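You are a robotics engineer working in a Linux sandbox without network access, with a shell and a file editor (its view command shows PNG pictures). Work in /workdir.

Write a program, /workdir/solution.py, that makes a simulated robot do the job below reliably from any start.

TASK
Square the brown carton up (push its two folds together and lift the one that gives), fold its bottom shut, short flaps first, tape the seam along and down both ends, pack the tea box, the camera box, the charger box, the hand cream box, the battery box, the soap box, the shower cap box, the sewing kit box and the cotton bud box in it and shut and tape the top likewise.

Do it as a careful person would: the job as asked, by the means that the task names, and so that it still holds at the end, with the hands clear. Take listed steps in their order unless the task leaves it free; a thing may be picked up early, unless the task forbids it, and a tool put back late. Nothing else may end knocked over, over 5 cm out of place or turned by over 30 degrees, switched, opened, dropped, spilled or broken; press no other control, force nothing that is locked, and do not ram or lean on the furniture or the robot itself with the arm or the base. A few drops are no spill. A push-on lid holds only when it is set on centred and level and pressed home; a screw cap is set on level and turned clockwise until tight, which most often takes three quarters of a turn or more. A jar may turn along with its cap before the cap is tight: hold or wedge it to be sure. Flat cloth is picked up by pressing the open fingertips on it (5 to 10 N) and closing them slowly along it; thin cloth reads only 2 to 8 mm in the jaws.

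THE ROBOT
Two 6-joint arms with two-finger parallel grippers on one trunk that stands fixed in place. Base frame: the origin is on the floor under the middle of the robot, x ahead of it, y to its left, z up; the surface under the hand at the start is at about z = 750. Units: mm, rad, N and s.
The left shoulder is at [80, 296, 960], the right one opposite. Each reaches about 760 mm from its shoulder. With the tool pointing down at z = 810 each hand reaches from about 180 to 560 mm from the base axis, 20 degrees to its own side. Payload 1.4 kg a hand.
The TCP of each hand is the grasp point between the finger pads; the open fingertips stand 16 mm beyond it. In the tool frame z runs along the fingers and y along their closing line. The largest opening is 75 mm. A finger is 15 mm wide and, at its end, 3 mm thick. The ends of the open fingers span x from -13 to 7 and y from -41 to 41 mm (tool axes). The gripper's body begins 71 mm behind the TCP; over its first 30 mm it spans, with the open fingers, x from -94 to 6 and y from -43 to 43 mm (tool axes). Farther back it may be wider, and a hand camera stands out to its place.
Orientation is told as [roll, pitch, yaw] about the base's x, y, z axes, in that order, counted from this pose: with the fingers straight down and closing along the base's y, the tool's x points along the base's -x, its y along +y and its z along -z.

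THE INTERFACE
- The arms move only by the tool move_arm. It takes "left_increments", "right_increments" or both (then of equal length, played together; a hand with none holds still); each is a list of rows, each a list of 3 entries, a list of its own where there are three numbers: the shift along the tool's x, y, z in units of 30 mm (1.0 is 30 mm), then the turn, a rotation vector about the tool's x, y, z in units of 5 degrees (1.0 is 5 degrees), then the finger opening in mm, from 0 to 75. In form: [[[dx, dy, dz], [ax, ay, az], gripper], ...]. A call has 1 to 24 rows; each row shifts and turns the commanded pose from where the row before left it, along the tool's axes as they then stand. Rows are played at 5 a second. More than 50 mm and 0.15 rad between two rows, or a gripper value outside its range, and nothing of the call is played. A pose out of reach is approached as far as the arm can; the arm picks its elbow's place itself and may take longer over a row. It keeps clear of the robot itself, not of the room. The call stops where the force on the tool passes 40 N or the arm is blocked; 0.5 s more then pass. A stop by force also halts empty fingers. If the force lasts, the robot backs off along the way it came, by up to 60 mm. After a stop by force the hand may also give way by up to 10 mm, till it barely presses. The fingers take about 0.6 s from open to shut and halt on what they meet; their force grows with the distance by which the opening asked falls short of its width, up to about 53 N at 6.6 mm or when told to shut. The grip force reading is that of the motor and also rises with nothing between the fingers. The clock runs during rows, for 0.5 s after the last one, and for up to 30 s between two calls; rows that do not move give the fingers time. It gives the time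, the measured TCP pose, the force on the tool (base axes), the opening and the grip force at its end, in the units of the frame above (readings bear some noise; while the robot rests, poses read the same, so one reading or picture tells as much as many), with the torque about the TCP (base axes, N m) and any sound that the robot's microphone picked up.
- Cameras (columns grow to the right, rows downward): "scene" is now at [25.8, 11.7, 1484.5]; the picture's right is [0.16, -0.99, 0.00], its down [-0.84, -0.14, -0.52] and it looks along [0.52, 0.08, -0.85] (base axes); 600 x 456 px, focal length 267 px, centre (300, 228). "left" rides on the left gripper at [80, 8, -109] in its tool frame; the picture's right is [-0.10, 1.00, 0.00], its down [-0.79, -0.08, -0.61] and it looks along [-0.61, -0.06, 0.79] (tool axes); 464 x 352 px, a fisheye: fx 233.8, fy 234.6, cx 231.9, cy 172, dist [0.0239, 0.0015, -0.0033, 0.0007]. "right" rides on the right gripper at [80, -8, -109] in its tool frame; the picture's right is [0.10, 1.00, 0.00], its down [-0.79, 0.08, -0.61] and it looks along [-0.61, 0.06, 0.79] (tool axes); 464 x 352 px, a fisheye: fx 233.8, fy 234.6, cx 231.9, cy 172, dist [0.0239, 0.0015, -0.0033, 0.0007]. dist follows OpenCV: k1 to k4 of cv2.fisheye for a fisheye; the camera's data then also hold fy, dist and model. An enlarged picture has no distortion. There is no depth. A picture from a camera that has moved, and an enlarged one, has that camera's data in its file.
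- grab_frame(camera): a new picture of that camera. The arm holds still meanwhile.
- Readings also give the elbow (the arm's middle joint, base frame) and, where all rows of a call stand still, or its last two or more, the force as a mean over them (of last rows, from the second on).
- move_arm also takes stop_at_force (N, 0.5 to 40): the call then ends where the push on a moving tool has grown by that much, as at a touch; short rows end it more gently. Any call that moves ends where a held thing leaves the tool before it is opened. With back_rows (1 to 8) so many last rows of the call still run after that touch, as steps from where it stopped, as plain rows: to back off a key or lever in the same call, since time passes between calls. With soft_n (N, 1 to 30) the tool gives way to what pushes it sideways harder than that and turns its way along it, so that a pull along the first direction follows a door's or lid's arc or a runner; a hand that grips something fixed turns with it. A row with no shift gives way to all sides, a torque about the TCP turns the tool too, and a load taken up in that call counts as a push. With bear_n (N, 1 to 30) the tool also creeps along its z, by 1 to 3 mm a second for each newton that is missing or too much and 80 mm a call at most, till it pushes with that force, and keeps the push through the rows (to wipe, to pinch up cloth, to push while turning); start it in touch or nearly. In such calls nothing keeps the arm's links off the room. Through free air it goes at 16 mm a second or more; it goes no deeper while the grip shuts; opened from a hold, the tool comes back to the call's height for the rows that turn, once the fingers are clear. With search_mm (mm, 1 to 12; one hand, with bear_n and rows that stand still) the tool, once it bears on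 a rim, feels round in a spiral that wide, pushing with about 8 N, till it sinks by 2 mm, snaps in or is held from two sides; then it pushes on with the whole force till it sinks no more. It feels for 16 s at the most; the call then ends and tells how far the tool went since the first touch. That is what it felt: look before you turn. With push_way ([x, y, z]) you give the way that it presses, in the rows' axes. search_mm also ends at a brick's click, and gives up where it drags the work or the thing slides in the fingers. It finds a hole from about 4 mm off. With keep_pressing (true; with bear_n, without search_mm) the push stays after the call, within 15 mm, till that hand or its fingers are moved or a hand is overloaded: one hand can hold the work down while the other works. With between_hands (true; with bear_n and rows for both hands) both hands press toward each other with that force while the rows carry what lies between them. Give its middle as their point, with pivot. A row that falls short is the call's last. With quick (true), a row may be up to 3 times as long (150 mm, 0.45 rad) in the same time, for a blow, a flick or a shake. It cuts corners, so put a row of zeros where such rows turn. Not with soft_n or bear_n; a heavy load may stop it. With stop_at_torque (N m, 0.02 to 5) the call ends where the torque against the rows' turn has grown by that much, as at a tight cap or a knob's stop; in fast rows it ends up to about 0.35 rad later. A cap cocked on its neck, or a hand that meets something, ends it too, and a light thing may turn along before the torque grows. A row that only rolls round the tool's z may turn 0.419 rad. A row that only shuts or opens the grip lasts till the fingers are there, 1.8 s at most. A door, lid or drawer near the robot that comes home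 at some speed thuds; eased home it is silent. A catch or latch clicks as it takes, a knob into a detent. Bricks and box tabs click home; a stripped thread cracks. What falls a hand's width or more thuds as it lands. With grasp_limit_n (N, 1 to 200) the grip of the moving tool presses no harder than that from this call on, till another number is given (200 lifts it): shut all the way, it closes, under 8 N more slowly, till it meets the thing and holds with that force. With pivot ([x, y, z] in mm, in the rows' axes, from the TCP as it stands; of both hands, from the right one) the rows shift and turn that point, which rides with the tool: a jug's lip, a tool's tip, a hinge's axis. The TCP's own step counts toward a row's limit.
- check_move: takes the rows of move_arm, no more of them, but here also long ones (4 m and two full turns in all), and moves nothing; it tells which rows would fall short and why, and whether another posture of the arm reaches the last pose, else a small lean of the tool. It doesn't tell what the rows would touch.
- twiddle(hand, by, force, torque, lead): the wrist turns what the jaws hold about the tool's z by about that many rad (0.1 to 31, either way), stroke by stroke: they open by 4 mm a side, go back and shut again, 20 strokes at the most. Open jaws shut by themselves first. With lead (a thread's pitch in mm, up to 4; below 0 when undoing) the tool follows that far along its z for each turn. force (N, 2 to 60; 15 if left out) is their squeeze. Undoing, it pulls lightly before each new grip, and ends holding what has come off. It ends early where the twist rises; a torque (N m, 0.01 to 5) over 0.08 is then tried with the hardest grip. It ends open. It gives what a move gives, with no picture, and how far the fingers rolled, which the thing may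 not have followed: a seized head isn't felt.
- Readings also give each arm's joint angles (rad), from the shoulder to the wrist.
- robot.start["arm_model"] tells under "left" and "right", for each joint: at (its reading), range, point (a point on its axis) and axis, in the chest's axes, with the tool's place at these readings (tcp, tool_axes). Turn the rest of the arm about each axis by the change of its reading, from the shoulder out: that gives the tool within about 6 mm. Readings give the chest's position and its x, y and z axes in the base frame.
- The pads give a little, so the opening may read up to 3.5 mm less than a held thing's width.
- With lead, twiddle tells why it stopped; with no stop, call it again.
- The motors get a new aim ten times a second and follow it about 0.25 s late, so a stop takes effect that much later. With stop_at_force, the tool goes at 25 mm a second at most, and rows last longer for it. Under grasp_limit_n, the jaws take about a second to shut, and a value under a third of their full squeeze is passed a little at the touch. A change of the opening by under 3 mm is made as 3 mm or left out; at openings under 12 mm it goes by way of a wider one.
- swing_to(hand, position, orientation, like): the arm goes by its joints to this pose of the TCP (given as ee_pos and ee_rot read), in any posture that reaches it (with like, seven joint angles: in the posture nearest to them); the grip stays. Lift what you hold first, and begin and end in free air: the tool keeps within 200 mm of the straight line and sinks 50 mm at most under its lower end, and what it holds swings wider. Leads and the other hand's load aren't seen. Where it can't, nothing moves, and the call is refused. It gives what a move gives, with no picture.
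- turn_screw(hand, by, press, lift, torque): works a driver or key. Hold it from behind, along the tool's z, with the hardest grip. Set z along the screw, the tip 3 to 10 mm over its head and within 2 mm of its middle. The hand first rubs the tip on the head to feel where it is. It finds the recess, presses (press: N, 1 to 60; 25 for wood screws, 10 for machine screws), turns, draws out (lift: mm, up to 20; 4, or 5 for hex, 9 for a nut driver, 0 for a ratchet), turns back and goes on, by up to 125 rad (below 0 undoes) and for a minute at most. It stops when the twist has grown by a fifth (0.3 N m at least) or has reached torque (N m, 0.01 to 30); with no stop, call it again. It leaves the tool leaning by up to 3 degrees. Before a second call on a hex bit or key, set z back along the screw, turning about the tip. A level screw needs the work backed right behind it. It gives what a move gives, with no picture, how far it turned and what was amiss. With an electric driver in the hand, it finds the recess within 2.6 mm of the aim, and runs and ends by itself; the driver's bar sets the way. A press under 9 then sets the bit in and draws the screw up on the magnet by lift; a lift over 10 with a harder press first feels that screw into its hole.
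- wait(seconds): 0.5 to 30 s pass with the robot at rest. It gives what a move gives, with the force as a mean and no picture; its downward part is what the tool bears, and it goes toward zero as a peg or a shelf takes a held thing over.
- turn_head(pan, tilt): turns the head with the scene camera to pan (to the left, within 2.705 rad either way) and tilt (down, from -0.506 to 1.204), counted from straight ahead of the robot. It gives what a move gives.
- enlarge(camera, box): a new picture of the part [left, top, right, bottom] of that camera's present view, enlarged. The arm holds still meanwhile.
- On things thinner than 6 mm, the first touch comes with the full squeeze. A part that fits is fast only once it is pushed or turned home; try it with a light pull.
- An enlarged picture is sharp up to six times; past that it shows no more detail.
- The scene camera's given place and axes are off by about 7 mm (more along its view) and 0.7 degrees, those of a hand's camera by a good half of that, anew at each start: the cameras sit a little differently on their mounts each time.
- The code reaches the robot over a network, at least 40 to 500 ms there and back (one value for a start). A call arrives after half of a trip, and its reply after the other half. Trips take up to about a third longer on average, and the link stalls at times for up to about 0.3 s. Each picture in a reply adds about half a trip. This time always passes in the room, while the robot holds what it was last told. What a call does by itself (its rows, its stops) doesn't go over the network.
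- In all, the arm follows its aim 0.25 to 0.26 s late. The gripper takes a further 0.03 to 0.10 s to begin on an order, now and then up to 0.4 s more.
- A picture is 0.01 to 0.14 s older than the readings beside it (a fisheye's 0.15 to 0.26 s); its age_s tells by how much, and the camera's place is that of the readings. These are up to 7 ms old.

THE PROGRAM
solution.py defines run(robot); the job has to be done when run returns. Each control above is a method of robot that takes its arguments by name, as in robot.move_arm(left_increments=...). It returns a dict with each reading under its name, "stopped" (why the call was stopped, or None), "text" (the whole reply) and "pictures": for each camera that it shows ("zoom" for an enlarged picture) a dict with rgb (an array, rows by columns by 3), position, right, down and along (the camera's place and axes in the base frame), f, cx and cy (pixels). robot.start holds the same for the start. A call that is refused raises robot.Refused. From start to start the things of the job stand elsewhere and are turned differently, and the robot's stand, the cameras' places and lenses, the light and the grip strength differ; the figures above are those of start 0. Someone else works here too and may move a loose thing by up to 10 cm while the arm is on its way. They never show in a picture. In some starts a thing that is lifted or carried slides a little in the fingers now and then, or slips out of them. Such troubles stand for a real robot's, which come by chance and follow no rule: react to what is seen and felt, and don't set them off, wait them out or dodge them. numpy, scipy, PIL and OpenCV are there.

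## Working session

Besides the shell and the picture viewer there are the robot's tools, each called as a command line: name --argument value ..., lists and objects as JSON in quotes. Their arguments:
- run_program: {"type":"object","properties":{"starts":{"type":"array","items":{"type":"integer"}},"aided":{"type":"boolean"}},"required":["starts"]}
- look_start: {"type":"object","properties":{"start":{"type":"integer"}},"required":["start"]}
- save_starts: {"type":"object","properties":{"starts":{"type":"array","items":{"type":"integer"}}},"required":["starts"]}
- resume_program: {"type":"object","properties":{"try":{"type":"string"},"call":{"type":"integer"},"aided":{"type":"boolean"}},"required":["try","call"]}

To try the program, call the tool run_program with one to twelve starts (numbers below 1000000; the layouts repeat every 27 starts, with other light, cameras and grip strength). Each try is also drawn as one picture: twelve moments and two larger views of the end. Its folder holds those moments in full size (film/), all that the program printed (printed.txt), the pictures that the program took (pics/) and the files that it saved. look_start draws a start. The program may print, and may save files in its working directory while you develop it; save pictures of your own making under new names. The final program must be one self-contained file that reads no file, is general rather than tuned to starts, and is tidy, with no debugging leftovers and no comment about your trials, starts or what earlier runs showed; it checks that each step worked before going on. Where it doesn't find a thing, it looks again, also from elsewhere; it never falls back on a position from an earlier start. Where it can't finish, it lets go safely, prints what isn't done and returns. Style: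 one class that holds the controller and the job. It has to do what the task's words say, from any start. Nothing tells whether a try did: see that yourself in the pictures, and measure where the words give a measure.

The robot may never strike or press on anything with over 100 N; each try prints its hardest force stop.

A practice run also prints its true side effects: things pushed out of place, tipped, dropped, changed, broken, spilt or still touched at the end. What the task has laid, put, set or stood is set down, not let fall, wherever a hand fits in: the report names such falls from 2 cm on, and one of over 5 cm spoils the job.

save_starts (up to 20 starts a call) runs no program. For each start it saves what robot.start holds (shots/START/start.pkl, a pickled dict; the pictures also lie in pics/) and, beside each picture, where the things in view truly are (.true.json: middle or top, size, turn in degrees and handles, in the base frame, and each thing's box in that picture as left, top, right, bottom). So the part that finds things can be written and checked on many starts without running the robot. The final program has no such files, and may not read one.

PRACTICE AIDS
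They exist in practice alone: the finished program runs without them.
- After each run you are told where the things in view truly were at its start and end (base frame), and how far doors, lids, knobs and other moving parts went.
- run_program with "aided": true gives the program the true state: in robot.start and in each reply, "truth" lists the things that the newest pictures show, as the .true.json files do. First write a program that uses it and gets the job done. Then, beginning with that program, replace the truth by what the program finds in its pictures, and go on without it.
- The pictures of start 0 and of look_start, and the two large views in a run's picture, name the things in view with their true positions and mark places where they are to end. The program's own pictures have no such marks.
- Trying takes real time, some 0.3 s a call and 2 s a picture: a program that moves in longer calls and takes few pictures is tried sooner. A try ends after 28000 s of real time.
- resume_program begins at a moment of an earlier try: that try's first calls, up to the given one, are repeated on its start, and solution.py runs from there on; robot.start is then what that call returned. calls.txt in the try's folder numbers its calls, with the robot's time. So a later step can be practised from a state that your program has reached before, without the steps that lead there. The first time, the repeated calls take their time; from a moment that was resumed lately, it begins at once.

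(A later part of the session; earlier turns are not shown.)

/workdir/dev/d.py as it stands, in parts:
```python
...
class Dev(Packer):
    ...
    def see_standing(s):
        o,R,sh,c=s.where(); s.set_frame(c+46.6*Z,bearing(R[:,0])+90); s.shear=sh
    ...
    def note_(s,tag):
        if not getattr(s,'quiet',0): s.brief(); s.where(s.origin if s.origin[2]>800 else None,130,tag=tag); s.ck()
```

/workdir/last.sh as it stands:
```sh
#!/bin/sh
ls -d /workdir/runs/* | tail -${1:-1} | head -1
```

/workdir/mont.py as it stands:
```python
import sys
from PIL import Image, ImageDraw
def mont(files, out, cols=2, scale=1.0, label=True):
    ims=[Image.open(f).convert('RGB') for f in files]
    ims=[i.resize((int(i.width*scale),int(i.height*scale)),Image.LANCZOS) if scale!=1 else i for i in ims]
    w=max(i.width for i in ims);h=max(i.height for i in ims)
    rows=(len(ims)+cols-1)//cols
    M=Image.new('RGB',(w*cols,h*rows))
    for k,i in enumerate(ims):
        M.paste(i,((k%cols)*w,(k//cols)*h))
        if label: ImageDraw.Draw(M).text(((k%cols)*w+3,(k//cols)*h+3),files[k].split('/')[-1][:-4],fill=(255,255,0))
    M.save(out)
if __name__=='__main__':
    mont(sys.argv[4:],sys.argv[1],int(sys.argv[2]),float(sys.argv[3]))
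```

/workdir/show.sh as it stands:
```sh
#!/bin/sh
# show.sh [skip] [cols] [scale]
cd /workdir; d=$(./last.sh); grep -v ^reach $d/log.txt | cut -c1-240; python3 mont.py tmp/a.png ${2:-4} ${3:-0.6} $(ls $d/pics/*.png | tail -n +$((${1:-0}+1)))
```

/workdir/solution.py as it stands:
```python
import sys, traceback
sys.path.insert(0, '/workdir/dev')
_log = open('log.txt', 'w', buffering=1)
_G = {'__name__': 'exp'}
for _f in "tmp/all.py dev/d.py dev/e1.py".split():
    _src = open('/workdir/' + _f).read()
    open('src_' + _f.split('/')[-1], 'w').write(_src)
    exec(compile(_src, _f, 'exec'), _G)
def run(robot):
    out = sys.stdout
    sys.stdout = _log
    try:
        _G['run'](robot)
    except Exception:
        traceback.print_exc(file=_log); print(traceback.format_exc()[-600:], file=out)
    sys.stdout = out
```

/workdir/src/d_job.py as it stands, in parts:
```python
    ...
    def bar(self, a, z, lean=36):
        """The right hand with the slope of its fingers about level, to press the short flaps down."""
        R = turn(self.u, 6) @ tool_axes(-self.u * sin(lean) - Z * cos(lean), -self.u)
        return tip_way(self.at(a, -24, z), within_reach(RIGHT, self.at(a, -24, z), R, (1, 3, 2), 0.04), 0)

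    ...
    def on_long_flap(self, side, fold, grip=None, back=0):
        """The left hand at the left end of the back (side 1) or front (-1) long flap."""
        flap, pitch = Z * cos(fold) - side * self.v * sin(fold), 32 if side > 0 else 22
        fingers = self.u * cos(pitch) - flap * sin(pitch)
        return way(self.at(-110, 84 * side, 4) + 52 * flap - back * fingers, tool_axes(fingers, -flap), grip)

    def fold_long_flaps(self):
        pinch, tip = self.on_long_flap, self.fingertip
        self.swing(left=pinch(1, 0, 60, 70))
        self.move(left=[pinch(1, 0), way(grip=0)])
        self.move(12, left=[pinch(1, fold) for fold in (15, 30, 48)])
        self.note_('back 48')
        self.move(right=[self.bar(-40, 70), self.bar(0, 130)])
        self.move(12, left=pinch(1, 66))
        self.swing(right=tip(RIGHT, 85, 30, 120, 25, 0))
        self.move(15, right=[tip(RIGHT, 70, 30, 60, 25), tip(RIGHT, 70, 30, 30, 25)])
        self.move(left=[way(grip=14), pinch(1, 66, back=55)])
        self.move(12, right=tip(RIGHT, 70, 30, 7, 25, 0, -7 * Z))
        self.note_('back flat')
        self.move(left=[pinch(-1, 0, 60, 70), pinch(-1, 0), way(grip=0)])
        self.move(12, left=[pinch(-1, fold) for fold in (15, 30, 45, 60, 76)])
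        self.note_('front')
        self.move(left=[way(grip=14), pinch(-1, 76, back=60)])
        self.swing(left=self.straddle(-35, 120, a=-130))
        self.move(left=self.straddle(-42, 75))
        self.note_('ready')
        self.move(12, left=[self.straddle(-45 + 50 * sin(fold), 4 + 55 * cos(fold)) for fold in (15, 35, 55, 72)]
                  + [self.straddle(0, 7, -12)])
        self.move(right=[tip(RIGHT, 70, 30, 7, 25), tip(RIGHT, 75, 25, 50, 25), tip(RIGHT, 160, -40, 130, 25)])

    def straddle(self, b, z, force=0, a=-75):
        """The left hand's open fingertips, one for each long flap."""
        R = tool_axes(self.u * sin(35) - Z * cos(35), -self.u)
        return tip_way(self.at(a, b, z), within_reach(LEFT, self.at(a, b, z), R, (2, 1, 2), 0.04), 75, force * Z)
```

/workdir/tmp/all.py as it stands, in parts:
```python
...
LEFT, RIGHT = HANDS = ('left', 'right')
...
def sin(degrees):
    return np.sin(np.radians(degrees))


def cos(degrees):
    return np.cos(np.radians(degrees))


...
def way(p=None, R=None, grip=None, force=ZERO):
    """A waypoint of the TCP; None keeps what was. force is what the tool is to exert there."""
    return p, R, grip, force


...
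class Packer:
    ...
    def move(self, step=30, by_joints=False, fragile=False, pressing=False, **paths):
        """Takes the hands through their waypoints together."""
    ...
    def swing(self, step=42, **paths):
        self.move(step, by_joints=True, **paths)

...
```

resume_program --try "runs/067_start1" --call 46 --aided true

```text
start 1: the program ran to its end; ended at 163 s after 46 calls; force stops 0; side effects: post carton front bottom is still touched; picture: runs/069_start1/film.png
truly, at the start (base frame, mm): brown carton middle [470.0, -60.0, 752.0], turned -90.0 degrees; tea box middle [409.0, 318.0, 773.0], turned -147.0 degrees; brown carton inside top [425.0, -60.0, 838.0], turned -90.0 degrees; camera box middle [517.0, 304.0, 772.0], turned 94.0 degrees; charger box middle [616.0, 211.0, 767.0], turned -134.0 degrees; hand cream box middle [540.0, 130.0, 768.0], turned -87.0 degrees; battery box middle [711.0, -104.0, 764.0], turned -3.0 degrees; soap box middle [449.0, 214.0, 762.0], turned 11.0 degrees; shower cap box middle [713.0, 95.0, 762.0], turned -14.0 degrees; sewing kit box middle [340.0, 221.0, 760.0], turned 140.0 degrees; cotton bud box middle [660.0, -239.0, 761.0], turned 65.0 degrees; blue tape gun middle [488.0, -461.0, 779.0], turned 2.0 degrees; brown carton back bottom flap middle [376.0, -230.0, 762.0], turned to 0.0 degrees (shut 90.0, open 0.0); brown carton left bottom flap middle [380.0, -25.0, 759.0], turned to 0.0 degrees (shut 90.0, open 0.0); brown carton left wall middle [470.0, -25.0, 759.0], turned to 2.0 degrees (shut 90.0, open 0.0); brown carton front bottom flap middle [376.0, -60.0, 752.0], turned to 0.0 degrees (shut 90.0, open 0.0)
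truly, at the end (base frame, mm): brown carton middle [423.0, -173.0, 886.0], turned -69.0 degrees; tea box middle [409.0, 318.0, 773.0], turned -147.0 degrees; brown carton inside top [504.0, -141.0, 931.0], turned -69.0 degrees; camera box middle [517.0, 304.0, 772.0], turned 94.0 degrees; charger box middle [616.0, 211.0, 767.0], turned -134.0 degrees; hand cream box middle [542.0, 161.0, 768.0], turned -91.0 degrees; battery box middle [711.0, -104.0, 764.0], turned -3.0 degrees; soap box middle [449.0, 214.0, 762.0], turned 11.0 degrees; shower cap box middle [713.0, 95.0, 762.0], turned -14.0 degrees; sewing kit box middle [340.0, 221.0, 760.0], turned 140.0 degrees; cotton bud box middle [660.0, -239.0, 761.0], turned 65.0 degrees; brown carton left wall middle [462.0, -31.0, 886.0], turned to 87.1 degrees (shut 90.0, open 0.0); brown carton left bottom flap middle [472.0, -62.0, 962.0], turned to 48.6 degrees (shut 90.0, open 0.0); brown carton right bottom flap middle [538.0, -223.0, 953.0], turned to 62.0 degrees (shut 90.0, open 0.0); brown carton left top flap middle [462.0, -31.0, 797.0], turned to 0.0 degrees (shut 90.0, open 0.0); brown carton front bottom flap middle [423.0, -172.0, 980.0], turned to 0.1 degrees (shut 90.0, open 0.0)
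truly, parts that move: brown carton back bottom flap turns from 90 (shut) to 0 (open) degrees: 0 at the start, -1.6 to 0 on the way, -1.4 at the end; brown carton left bottom flap turns from 90 (shut) to 0 (open) degrees: 0 at the start, -1.1 to 84 on the way, 48.6 at the end; brown carton left wall turns from 90 (shut) to 0 (open) degrees: 2 at the start, 2 to 87.9 on the way, 87.1 at the end; brown carton front bottom flap turns from 90 (shut) to 0 (open) degrees: 0 at the start, -1.5 to 0.1 on the way, 0.1 at the end; brown carton right bottom flap turns from 90 (shut) to 0 (open) degrees: 22.5 at the start, 22.4 to 120.7 on the way, 62 at the end; brown carton right wall turns from 90 (shut) to 0 (open) degrees: 85.6 at the start, 82.8 to 87.7 on the way, 87.7 at the end; brown carton back wall turns from 90 (shut) to 0 (open) degrees: 96.5 at the start, 92.1 to 96.5 on the way, 92.5 at the end; brown carton left top flap turns from 90 (shut) to 0 (open) degrees: 0 at the start, 0 to 0 on the way, 0 at the end
```

```bash
cd /workdir; ./show.sh 0 4 0.6
```

```text
r tip=[-73. -28. 105.] err=[-1. -1.  0.] op=39.5 
  creased carton mid=[ 460.8 -101.3  886.1] yaw=32 phi=90 roll=0 shear=85 n=7 {'lb': 21, 'rb': 22} []
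--ck 52  t 105.4
   carton mid=[ 460.8 -101.3  886.1] yaw=32 phi=90 roll=0 shear=85 n=7 {'lb': 21, 'rb': 22} []
--ck 53  t 105.4
r tip=[  9. -24.  95.] err=[-1. -0.  5.] op=0.0 
  right carton mid=[ 460.4 -102.   886.1] yaw=32 phi=90 roll=-0 shear=84 n=7 {'lb': 21, 'rb': 23} []
--ck 56  t 110.6
r tip=[ -3. -20.  87.] err=[ 7.  4. 37.] op=0.0 
  right carton mid=[462.3 -96.  886.1] yaw=32 phi=90 roll=-0 shear=83 n=7 {'lb': 21, 'rb': 27} []
--ck 58  t 112.0
r tip=[-43. -26.  18.] err=[-8. -2. 18.] op=0.0 
  right carton mid=[473.3 -96.5 886.1] yaw=29 phi=90 roll=0 shear=87 n=7 {'lb': 21, 'rb': 76} []
--ck 60  t 113.5
r tip=[-42. -25. -22.] err=[-4. -1. 13.] op=0.0 
  right carton mid=[473.9 -96.3 886.1] yaw=28 phi=90 roll=0 shear=88 n=7 {'lb': 21, 'rb': 121} []
--ck 62  t 114.9
r tip=[-117.  -24.   86.] err=[-2.  0.  1.] op=0.0 
  left carton mid=[ 473.3 -101.4  886.1] yaw=29 phi=90 roll=0 shear=87 n=7 {'lb': 20, 'rb': 67} []
--ck 65  t 118.5
r tip=[-94. -26.  67.] err=[-4. -2. 12.] op=0.0 
  left carton mid=[471.4 -97.7 890.1] yaw=29 phi=90 roll=2 shear=87 n=7 {'lb': 44, 'rb': 67} []
--ck 67  t 119.9
r tip=[-64. -25.  36.] err=[-8. -1. 11.] op=0.0 
  left carton mid=[ 474.1 -101.5  886.1] yaw=29 phi=90 roll=0 shear=87 n=7 {'lb': 67, 'rb': 62} []
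--ck 69  t 121.3
r tip=[-64. -21.  16.] err=[-12.   3.  24.] op=0.0 
  left carton mid=[ 478.5 -107.9  886.1] yaw=29 phi=90 roll=0 shear=88 n=7 {'lb': 84, 'rb': 87} []
--ck 71  t 122.6
l tip=[-96.  51.  29.] err=[-1. -1. -4.] op=0.0 r tip=[-64. -21.  15.] err=[-12.   3.  23.] op=0.0 
  back 48 carton mid=[ 478.5 -108.   886.1] yaw=29 phi=90 roll=0 shear=88 n=7 {'lb': 84, 'rb': 87} []
--ck 75  t 130.2
l tip=[-141.   19.   35.] err=[1. 1. 2.] op=14.0 r tip=[69. 19. -6.] err=[ -1. -11. -13.] op=0.0 
  back flat carton mid=[ 484.4 -139.8  886.4] yaw=30 phi=90 roll=0 shear=88 n=7 {'rb': 85} []
--ck 82  t 141.9
l tip=[-96. -40.  13.] err=[-1.  0. -2.] op=0.0 r tip=[69. 19. -6.] err=[ -1. -11. -13.] op=0.0 
  front carton mid=[ 484.3 -140.   886.5] yaw=30 phi=90 roll=-0 shear=88 n=7 {'lb': 49, 'rb': 85} []
--ck 85  t 150.4
l tip=[-74. -42.  74.] err=[ 1. -0. -1.] op=75.0 r tip=[69. 19. -6.] err=[ -1. -11. -13.] op=0.0 
  ready carton mid=[ 484.3 -140.3  886.4] yaw=30 phi=90 roll=0 shear=88 n=7 {'lb': 49, 'rb': 85} []
--ck 89  t 157.4
l tip=[-98. -10. -23.] err=[-23. -10. -30.] op=75.0 r tip=[157. -40. 133.] err=[-3. -0.  3.] op=0.0 
  shut carton mid=[ 504.8 -145.5  886.2] yaw=21 phi=90 roll=-0 shear=87 n=7 {'lb': 49, 'rb': 62} []
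--ck 92  t 162.9
```

View /workdir/tmp/a.png

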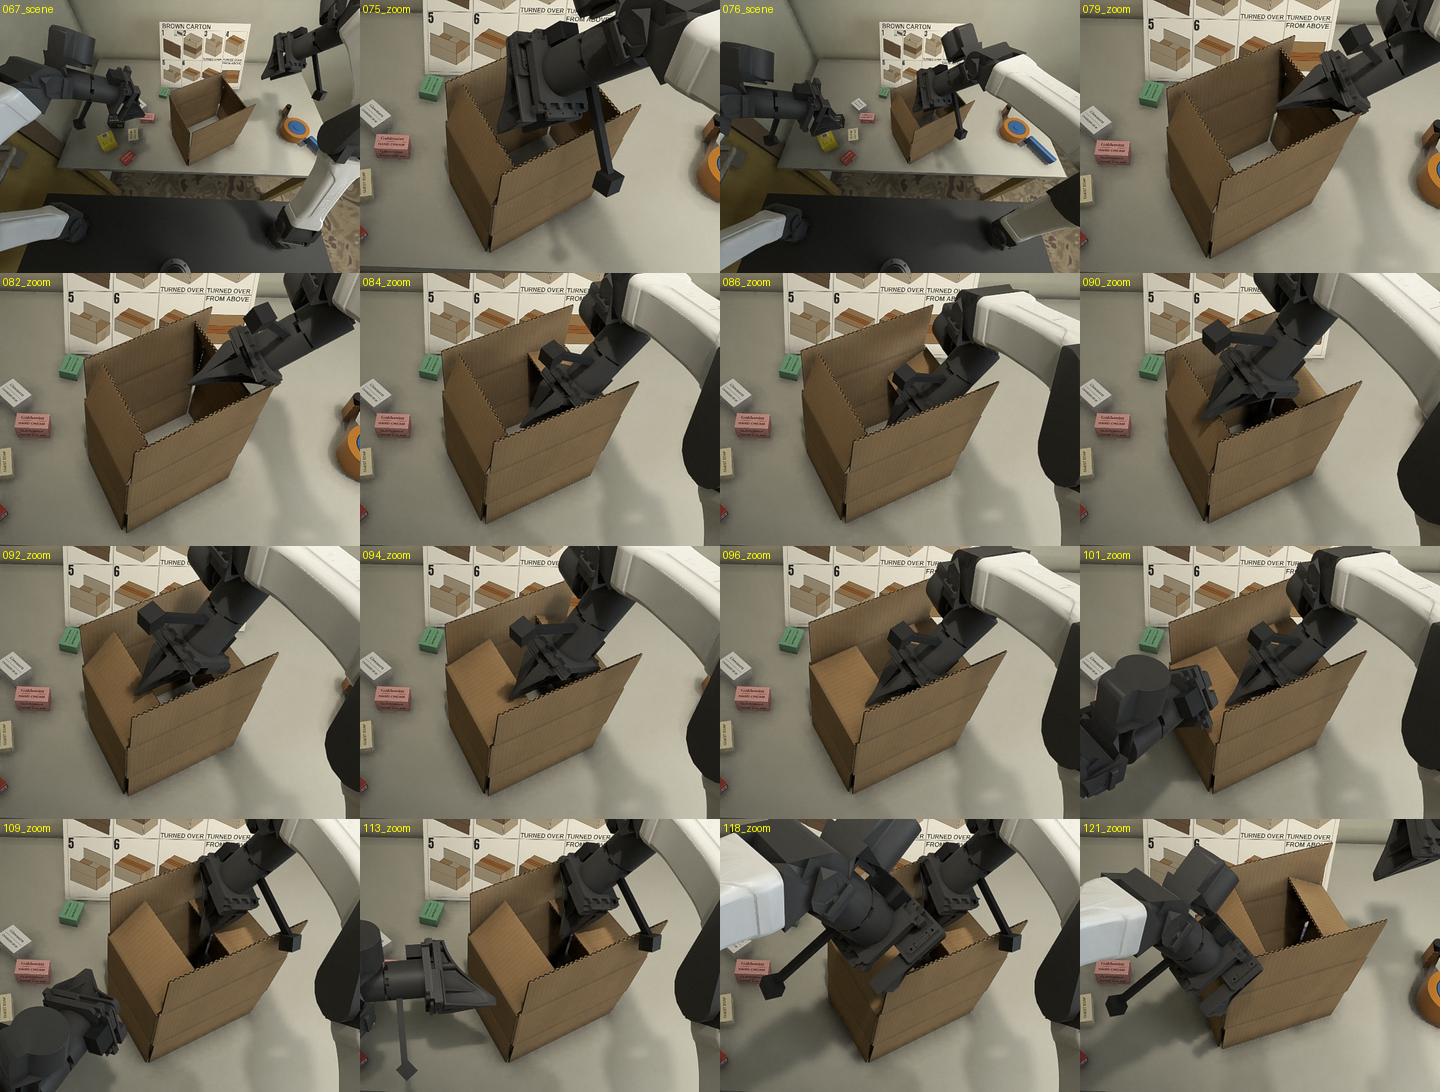

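```bash
cd /workdir
sed -i 's/self.at(-110, 84 \* side, 4)/self.at(-98, 84 * side, 4)/' src/d_job.py
cat > dev/e1.py <<'E'
def run(robot):
    s=Dev(robot,resume=(69,71))
    s.see_standing()
    s.fold_long_flaps(); s.note_('shut')
E
python3 dry.py
```

```text
  lean bar 497 right [-18.   0.  -0.]
  lean fingertip 499 right [ -0. -12.   0.]
  lean fingertip 513 right [  6. -12.   0.]
dry ok
```

resume_program --try "runs/069_start1" --call 71 --aided true

```text
start 1: the program ran to its end; ended at 164 s after 22 calls; force stops 0; side effects: post carton front bottom is still touched; picture: runs/070_start1/film.png
truly, at the start (base frame, mm): brown carton middle [470.0, -60.0, 752.0], turned -90.0 degrees; tea box middle [409.0, 318.0, 773.0], turned -147.0 degrees; brown carton inside top [425.0, -60.0, 838.0], turned -90.0 degrees; camera box middle [517.0, 304.0, 772.0], turned 94.0 degrees; charger box middle [616.0, 211.0, 767.0], turned -134.0 degrees; hand cream box middle [540.0, 130.0, 768.0], turned -87.0 degrees; battery box middle [711.0, -104.0, 764.0], turned -3.0 degrees; soap box middle [449.0, 214.0, 762.0], turned 11.0 degrees; shower cap box middle [713.0, 95.0, 762.0], turned -14.0 degrees; sewing kit box middle [340.0, 221.0, 760.0], turned 140.0 degrees; cotton bud box middle [660.0, -239.0, 761.0], turned 65.0 degrees; blue tape gun middle [488.0, -461.0, 779.0], turned 2.0 degrees; brown carton back bottom flap middle [376.0, -230.0, 762.0], turned to 0.0 degrees (shut 90.0, open 0.0); brown carton left bottom flap middle [380.0, -25.0, 759.0], turned to 0.0 degrees (shut 90.0, open 0.0); brown carton left wall middle [470.0, -25.0, 759.0], turned to 2.0 degrees (shut 90.0, open 0.0); brown carton front bottom flap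 middle [376.0, -60.0, 752.0], turned to 0.0 degrees (shut 90.0, open 0.0)
truly, at the end (base frame, mm): brown carton middle [402.0, -54.0, 886.0], turned -83.0 degrees; tea box middle [409.0, 318.0, 773.0], turned -147.0 degrees; brown carton inside top [488.0, -44.0, 931.0], turned -83.0 degrees; camera box middle [517.0, 304.0, 772.0], turned 94.0 degrees; charger box middle [616.0, 211.0, 767.0], turned -134.0 degrees; hand cream box middle [542.0, 161.0, 768.0], turned -91.0 degrees; battery box middle [711.0, -104.0, 764.0], turned -3.0 degrees; soap box middle [449.0, 214.0, 762.0], turned 11.0 degrees; shower cap box middle [713.0, 95.0, 762.0], turned -14.0 degrees; sewing kit box middle [340.0, 221.0, 760.0], turned 140.0 degrees; cotton bud box middle [660.0, -239.0, 761.0], turned 65.0 degrees; brown carton front bottom flap middle [403.0, -54.0, 980.0], turned to 0.6 degrees (shut 90.0, open 0.0); brown carton left bottom flap middle [478.0, 32.0, 938.0], turned to 83.8 degrees (shut 90.0, open 0.0); brown carton right bottom flap middle [500.0, -124.0, 934.0], turned to 88.3 degrees (shut 90.0, open 0.0); brown carton back bottom flap middle [549.0, -41.0, 972.0], turned to 36.9 degrees (shut 90.0, open 0.0); brown carton left wall middle [474.0, 75.0, 886.0], turned to 88.2 degrees (shut 90.0, open 0.0)
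truly, parts that move: brown carton back bottom flap turns from 90 (shut) to 0 (open) degrees: 0 at the start, -1.6 to 78.4 on the way, 36.9 at the end; brown carton left bottom flap turns from 90 (shut) to 0 (open) degrees: 0 at the start, -1.1 to 88.6 on the way, 83.8 at the end; brown carton left wall turns from 90 (shut) to 0 (open) degrees: 2 at the start, 2 to 88.6 on the way, 88.2 at the end; brown carton front bottom flap turns from 90 (shut) to 0 (open) degrees: 0 at the start, -3.5 to 0.8 on the way, 0.6 at the end; brown carton right bottom flap turns from 90 (shut) to 0 (open) degrees: 22.5 at the start, 22.4 to 120.7 on the way, 88.3 at the end; brown carton right wall turns from 90 (shut) to 0 (open) degrees: 85.6 at the start, 82.8 to 88.1 on the way, 88.1 at the end; brown carton back wall turns from 90 (shut) to 0 (open) degrees: 96.5 at the start, 91.4 to 96.5 on the way, 91.9 at the end
```

```bash
cd /workdir; ./show.sh 0 4 0.6
```

```text
   carton mid=[ 478.5 -107.9  886.1] yaw=29 phi=90 roll=0 shear=88 n=7 {'lb': 84, 'rb': 87} []
l tip=[-85.  53.  31.] err=[-2.  1. -2.] op=2.8 r tip=[-77. -39.  13.] err=[-12.   0.  21.] op=0.0 
  back 48 carton mid=[ 475.7 -108.   886.9] yaw=30 phi=89 roll=-0 shear=89 n=7 {'Bb': 47, 'lb': 87} []
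--ck 76  t 130.4
l tip=[-130.   16.   27.] err=[-0. -2. -6.] op=13.7 r tip=[70. 33.  8.] err=[-0.  3.  1.] op=0.0 
  back flat carton mid=[404.7 -85.4 886.1] yaw=25 phi=90 roll=-0 shear=88 n=7 {'Bb': 51, 'lb': 86, 'rb': 89} []
--ck 83  t 142.4
l tip=[-81. -38.  35.] err=[ 1.  2. 20.] op=0.0 r tip=[87. 25. -7.] err=[ 17.  -5. -14.] op=0.0 
  front carton mid=[435.2 -59.7 886.4] yaw=6 phi=90 roll=0 shear=88 n=7 {'Bb': 78, 'lb': 89, 'rb': 90} []
--ck 86  t 150.9
l tip=[-74. -42.  76.] err=[ 1. -0.  1.] op=74.5 r tip=[83. 23. -7.] err=[ 13.  -7. -14.] op=0.0 
  ready carton mid=[472.  -49.7 886.1] yaw=6 phi=90 roll=-0 shear=88 n=7 {'Bb': 39, 'lb': 84, 'rb': 88} []
--ck 90  t 157.9
l tip=[-78.  -4.  13.] err=[-3. -4.  6.] op=74.5 r tip=[158. -40. 131.] err=[-2. -0.  1.] op=0.0 
  shut carton mid=[487.9 -46.2 886.1] yaw=7 phi=90 roll=0 shear=88 n=7 {'Bb': 37, 'lb': 84, 'rb': 88} []
--ck 93  t 163.5
```

View /workdir/tmp/a.png

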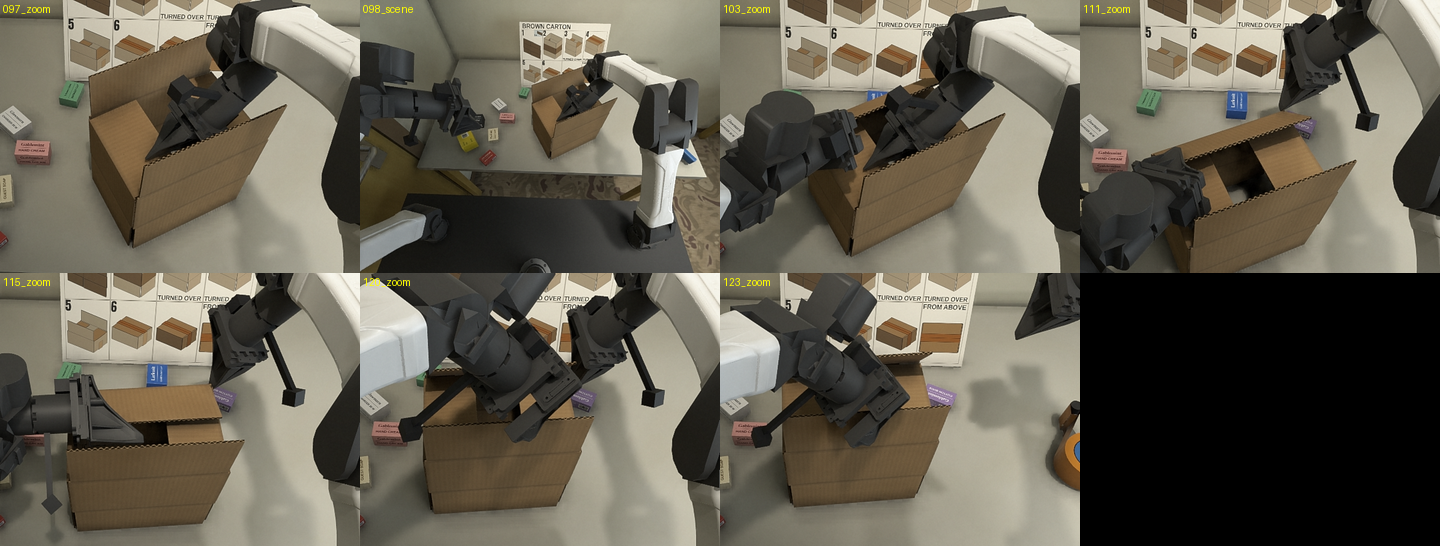

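```bash
cd /workdir; python3 - <<'E'
import re
s=open('src/d_job.py').read()
a=s.index('    def fold_long_flaps'); b=s.index('    def straddle')
s=s[:a]+'''    def fold_long_flaps(self):
        pinch, tip = self.on_long_flap, self.fingertip
        leave = [self.bar(-45, 70), self.bar(0, 130)]
        self.see_standing()
        self.swing(left=pinch(1, 0, 60, 80))
        self.move(left=[pinch(1, 0), way(grip=0)])
        self.move(12, left=[pinch(1, fold) for fold in (15, 30, 43)])
        self.note_('back 43')
        self.move(right=leave)
        self.move(12, left=pinch(1, 62))
        self.note_('back 62')
        self.swing(right=tip(RIGHT, 85, 32, 120, 25, 0))
        self.move(15, right=[tip(RIGHT, 70, 32, 60, 25), tip(RIGHT, 70, 32, 36, 25)])
        self.move(left=[way(grip=22), pinch(1, 48, 60), pinch(1, 48, back=70)])
        self.note_('released')
        self.move(12, right=[tip(RIGHT, 70, 30, 7, 25, 0), tip(RIGHT, 70, 30, 7, 25, 0, -7 * Z)])
        self.note_('back flat')
        self.move(left=[pinch(-1, 0, 60, 80), pinch(-1, 0), way(grip=0)])
        self.move(12, left=[pinch(-1, fold) for fold in (15, 30, 45, 60, 76)])
        self.note_('front')
        self.move(left=[way(grip=14), pinch(-1, 50, 50), pinch(-1, 50, back=75)])
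        self.swing(left=self.straddle(-35, 120, a=-130))
        self.move(left=self.straddle(-42, 75))
        self.note_('ready')
        self.move(12, left=[self.straddle(-45 + 50 * sin(fold), 4 + 55 * cos(fold)) for fold in (15, 35, 55, 72)]
                  + [self.straddle(0, 7, -12)])
        self.move(right=[tip(RIGHT, 70, 30, 7, 25), tip(RIGHT, 75, 25, 50, 25), tip(RIGHT, 160, -40, 130, 25)])

'''+s[b:]
open('src/d_job.py','w').write(s)
E
cat > dev/e1.py <<'E'
def run(robot):
    s=Dev(robot,resume=(69,71))
    s.fold_long_flaps(); s.note_('shut')
E
python3 dry.py
```

```text
  lean bar 493 right [-18.   0.  -0.]
  lean fingertip 502 right [ -0. -12.   0.]
  lean fingertip 517 right [  6. -12.   0.]
dry ok
```

resume_program --try "runs/069_start1" --call 71 --aided true

```text
start 1: the program ran to its end; ended at 165 s after 24 calls; force stops 0; side effects: post carton left bottom is still touched; post carton back bottom is still touched; picture: runs/071_start1/film.png
truly, at the start (base frame, mm): brown carton middle [470.0, -60.0, 752.0], turned -90.0 degrees; tea box middle [409.0, 318.0, 773.0], turned -147.0 degrees; brown carton inside top [425.0, -60.0, 838.0], turned -90.0 degrees; camera box middle [517.0, 304.0, 772.0], turned 94.0 degrees; charger box middle [616.0, 211.0, 767.0], turned -134.0 degrees; hand cream box middle [540.0, 130.0, 768.0], turned -87.0 degrees; battery box middle [711.0, -104.0, 764.0], turned -3.0 degrees; soap box middle [449.0, 214.0, 762.0], turned 11.0 degrees; shower cap box middle [713.0, 95.0, 762.0], turned -14.0 degrees; sewing kit box middle [340.0, 221.0, 760.0], turned 140.0 degrees; cotton bud box middle [660.0, -239.0, 761.0], turned 65.0 degrees; blue tape gun middle [488.0, -461.0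, 779.0], turned 2.0 degrees; brown carton back bottom flap middle [376.0, -230.0, 762.0], turned to 0.0 degrees (shut 90.0, open 0.0); brown carton left bottom flap middle [380.0, -25.0, 759.0], turned to 0.0 degrees (shut 90.0, open 0.0); brown carton left wall middle [470.0, -25.0, 759.0], turned to 2.0 degrees (shut 90.0, open 0.0); brown carton front bottom flap middle [376.0, -60.0, 752.0], turned to 0.0 degrees (shut 90.0, open 0.0)
truly, at the end (base frame, mm): brown carton middle [333.0, -59.0, 886.0], turned -111.0 degrees; tea box middle [409.0, 318.0, 773.0], turned -147.0 degrees; brown carton inside top [413.0, -91.0, 931.0], turned -111.0 degrees; camera box middle [517.0, 304.0, 772.0], turned 94.0 degrees; charger box middle [616.0, 211.0, 767.0], turned -134.0 degrees; hand cream box middle [542.0, 161.0, 768.0], turned -91.0 degrees; battery box middle [711.0, -104.0, 764.0], turned -3.0 degrees; soap box middle [449.0, 214.0, 762.0], turned 11.0 degrees; shower cap box middle [713.0, 95.0, 762.0], turned -14.0 degrees; sewing kit box middle [340.0, 221.0, 760.0], turned 140.0 degrees; cotton bud box middle [660.0, -239.0, 761.0], turned 65.0 degrees; brown carton left bottom flap middle [440.0, -20.0, 926.0], turned to 99.5 degrees (shut 90.0, open 0.0); brown carton left wall middle [457.0, 19.0, 886.0], turned to 87.7 degrees (shut 90.0, open 0.0); brown carton back bottom flap middle [475.0, -122.0, 976.0], turned to 24.5 degrees (shut 90.0, open 0.0); brown carton front bottom flap middle [333.0, -59.0, 980.0], turned to -0.2 degrees (shut 90.0, open 0.0); brown carton back wall middle [492.0, -129.0, 886.0], turned to 92.3 degrees (shut 90.0, open 0.0)
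truly, parts that move: brown carton back bottom flap turns from 90 (shut) to 0 (open) degrees: 0 at the start, -1.5 to 60.9 on the way, 24.5 at the end; brown carton left bottom flap turns from 90 (shut) to 0 (open) degrees: 0 at the start, 0 to 99.5 on the way, 99.5 at the end; brown carton left wall turns from 90 (shut) to 0 (open) degrees: 2 at the start, 2 to 88.7 on the way, 87.7 at the end; brown carton front bottom flap turns from 90 (shut) to 0 (open) degrees: 0 at the start, -1.5 to 0 on the way, -0.2 at the end; brown carton right bottom flap turns from 90 (shut) to 0 (open) degrees: 87.3 at the start, 87.3 to 89.1 on the way, 88.4 at the end; brown carton back wall turns from 90 (shut) to 0 (open) degrees: 92.3 at the start, 91.3 to 92.3 on the way, 92.3 at the end; brown carton right wall turns from 90 (shut) to 0 (open) degrees: 87.7 at the start, 87.7 to 87.8 on the way, 87.7 at the end; brown carton back top flap turns from 90 (shut) to 0 (open) degrees: 0.9 at the start, 0.9 to 1 on the way, 1 at the end
```

```bash
cd /workdir; ./show.sh 2 4 0.6
```

```text
   carton mid=[ 478.6 -107.9  886.1] yaw=29 phi=90 roll=0 shear=88 n=8 {'lb': 84, 'rb': 87} []
l tip=[-86.  56.  34.] err=[-3.  1. -2.] op=2.8 r tip=[-77. -39.  14.] err=[-12.  -0.  22.] op=0.0 
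  back 43 carton mid=[ 475.8 -107.6  887.1] yaw=30 phi=89 roll=0 shear=89 n=8 {'Bb': 43, 'lb': 86, 'rb': 88} []
--ck 76  t 130.1
l tip=[-83.  45.  23.] err=[ 0. -1. -1.] op=2.8 r tip=[-13. -34. 129.] err=[-0.  3. -1.] op=0.0 
  back 62 carton mid=[ 474.4 -109.1  890.1] yaw=30 phi=89 roll=1 shear=88 n=8 {'Bb': 60, 'lb': 87, 'rb': 89} []
--ck 79  t 133.4
l tip=[-143.   25.   57.] err=[-0.  1. -0.] op=59.9 r tip=[67. 42. 48.] err=[-3. 10. 12.] op=0.0 
  released carton mid=[ 462.2 -114.4  886.1] yaw=29 phi=90 roll=0 shear=88 n=8 {'Bb': 46, 'lb': 85, 'rb': 89} []
--ck 83  t 141.9
l tip=[-143.   25.   57.] err=[-0.  1. -0.] op=59.9 r tip=[ 74.  24. -18.] err=[  4.  -6. -25.] op=0.0 
  back flat carton mid=[ 413.  -123.8  886.1] yaw=16 phi=90 roll=-0 shear=88 n=8 {'Bb': 30, 'lb': 82, 'rb': 88} []
--ck 85  t 143.8
l tip=[-78. -44.  66.] err=[ 4. -5. 51.] op=0.0 r tip=[ 75.  23. -25.] err=[  5.  -7. -32.] op=0.0 
  front carton mid=[ 414.7 -125.3  886.3] yaw=15 phi=90 roll=0 shear=88 n=8 {'Bb': 31, 'lb': 82, 'rb': 88} []
--ck 88  t 152.0
l tip=[-75. -41.  76.] err=[-0.  1.  1.] op=75.0 r tip=[ 75.  20. -25.] err=[  5. -10. -32.] op=0.0 
  ready carton mid=[381.6 -94.8 886.1] yaw=-14 phi=90 roll=-0 shear=88 n=7 {'Bb': 28, 'lb': 81, 'rb': 88} []
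--ck 92  t 159.1
l tip=[-82.  -1.  -8.] err=[ -7.  -1. -15.] op=75.0 r tip=[160. -39. 126.] err=[-0.  1. -4.] op=0.0 
  shut carton mid=[411.6 -93.8 886. ] yaw=-21 phi=90 roll=-0 shear=88 n=7 {'Bb': 24, 'lb': 100} []
--ck 95  t 164.5
```

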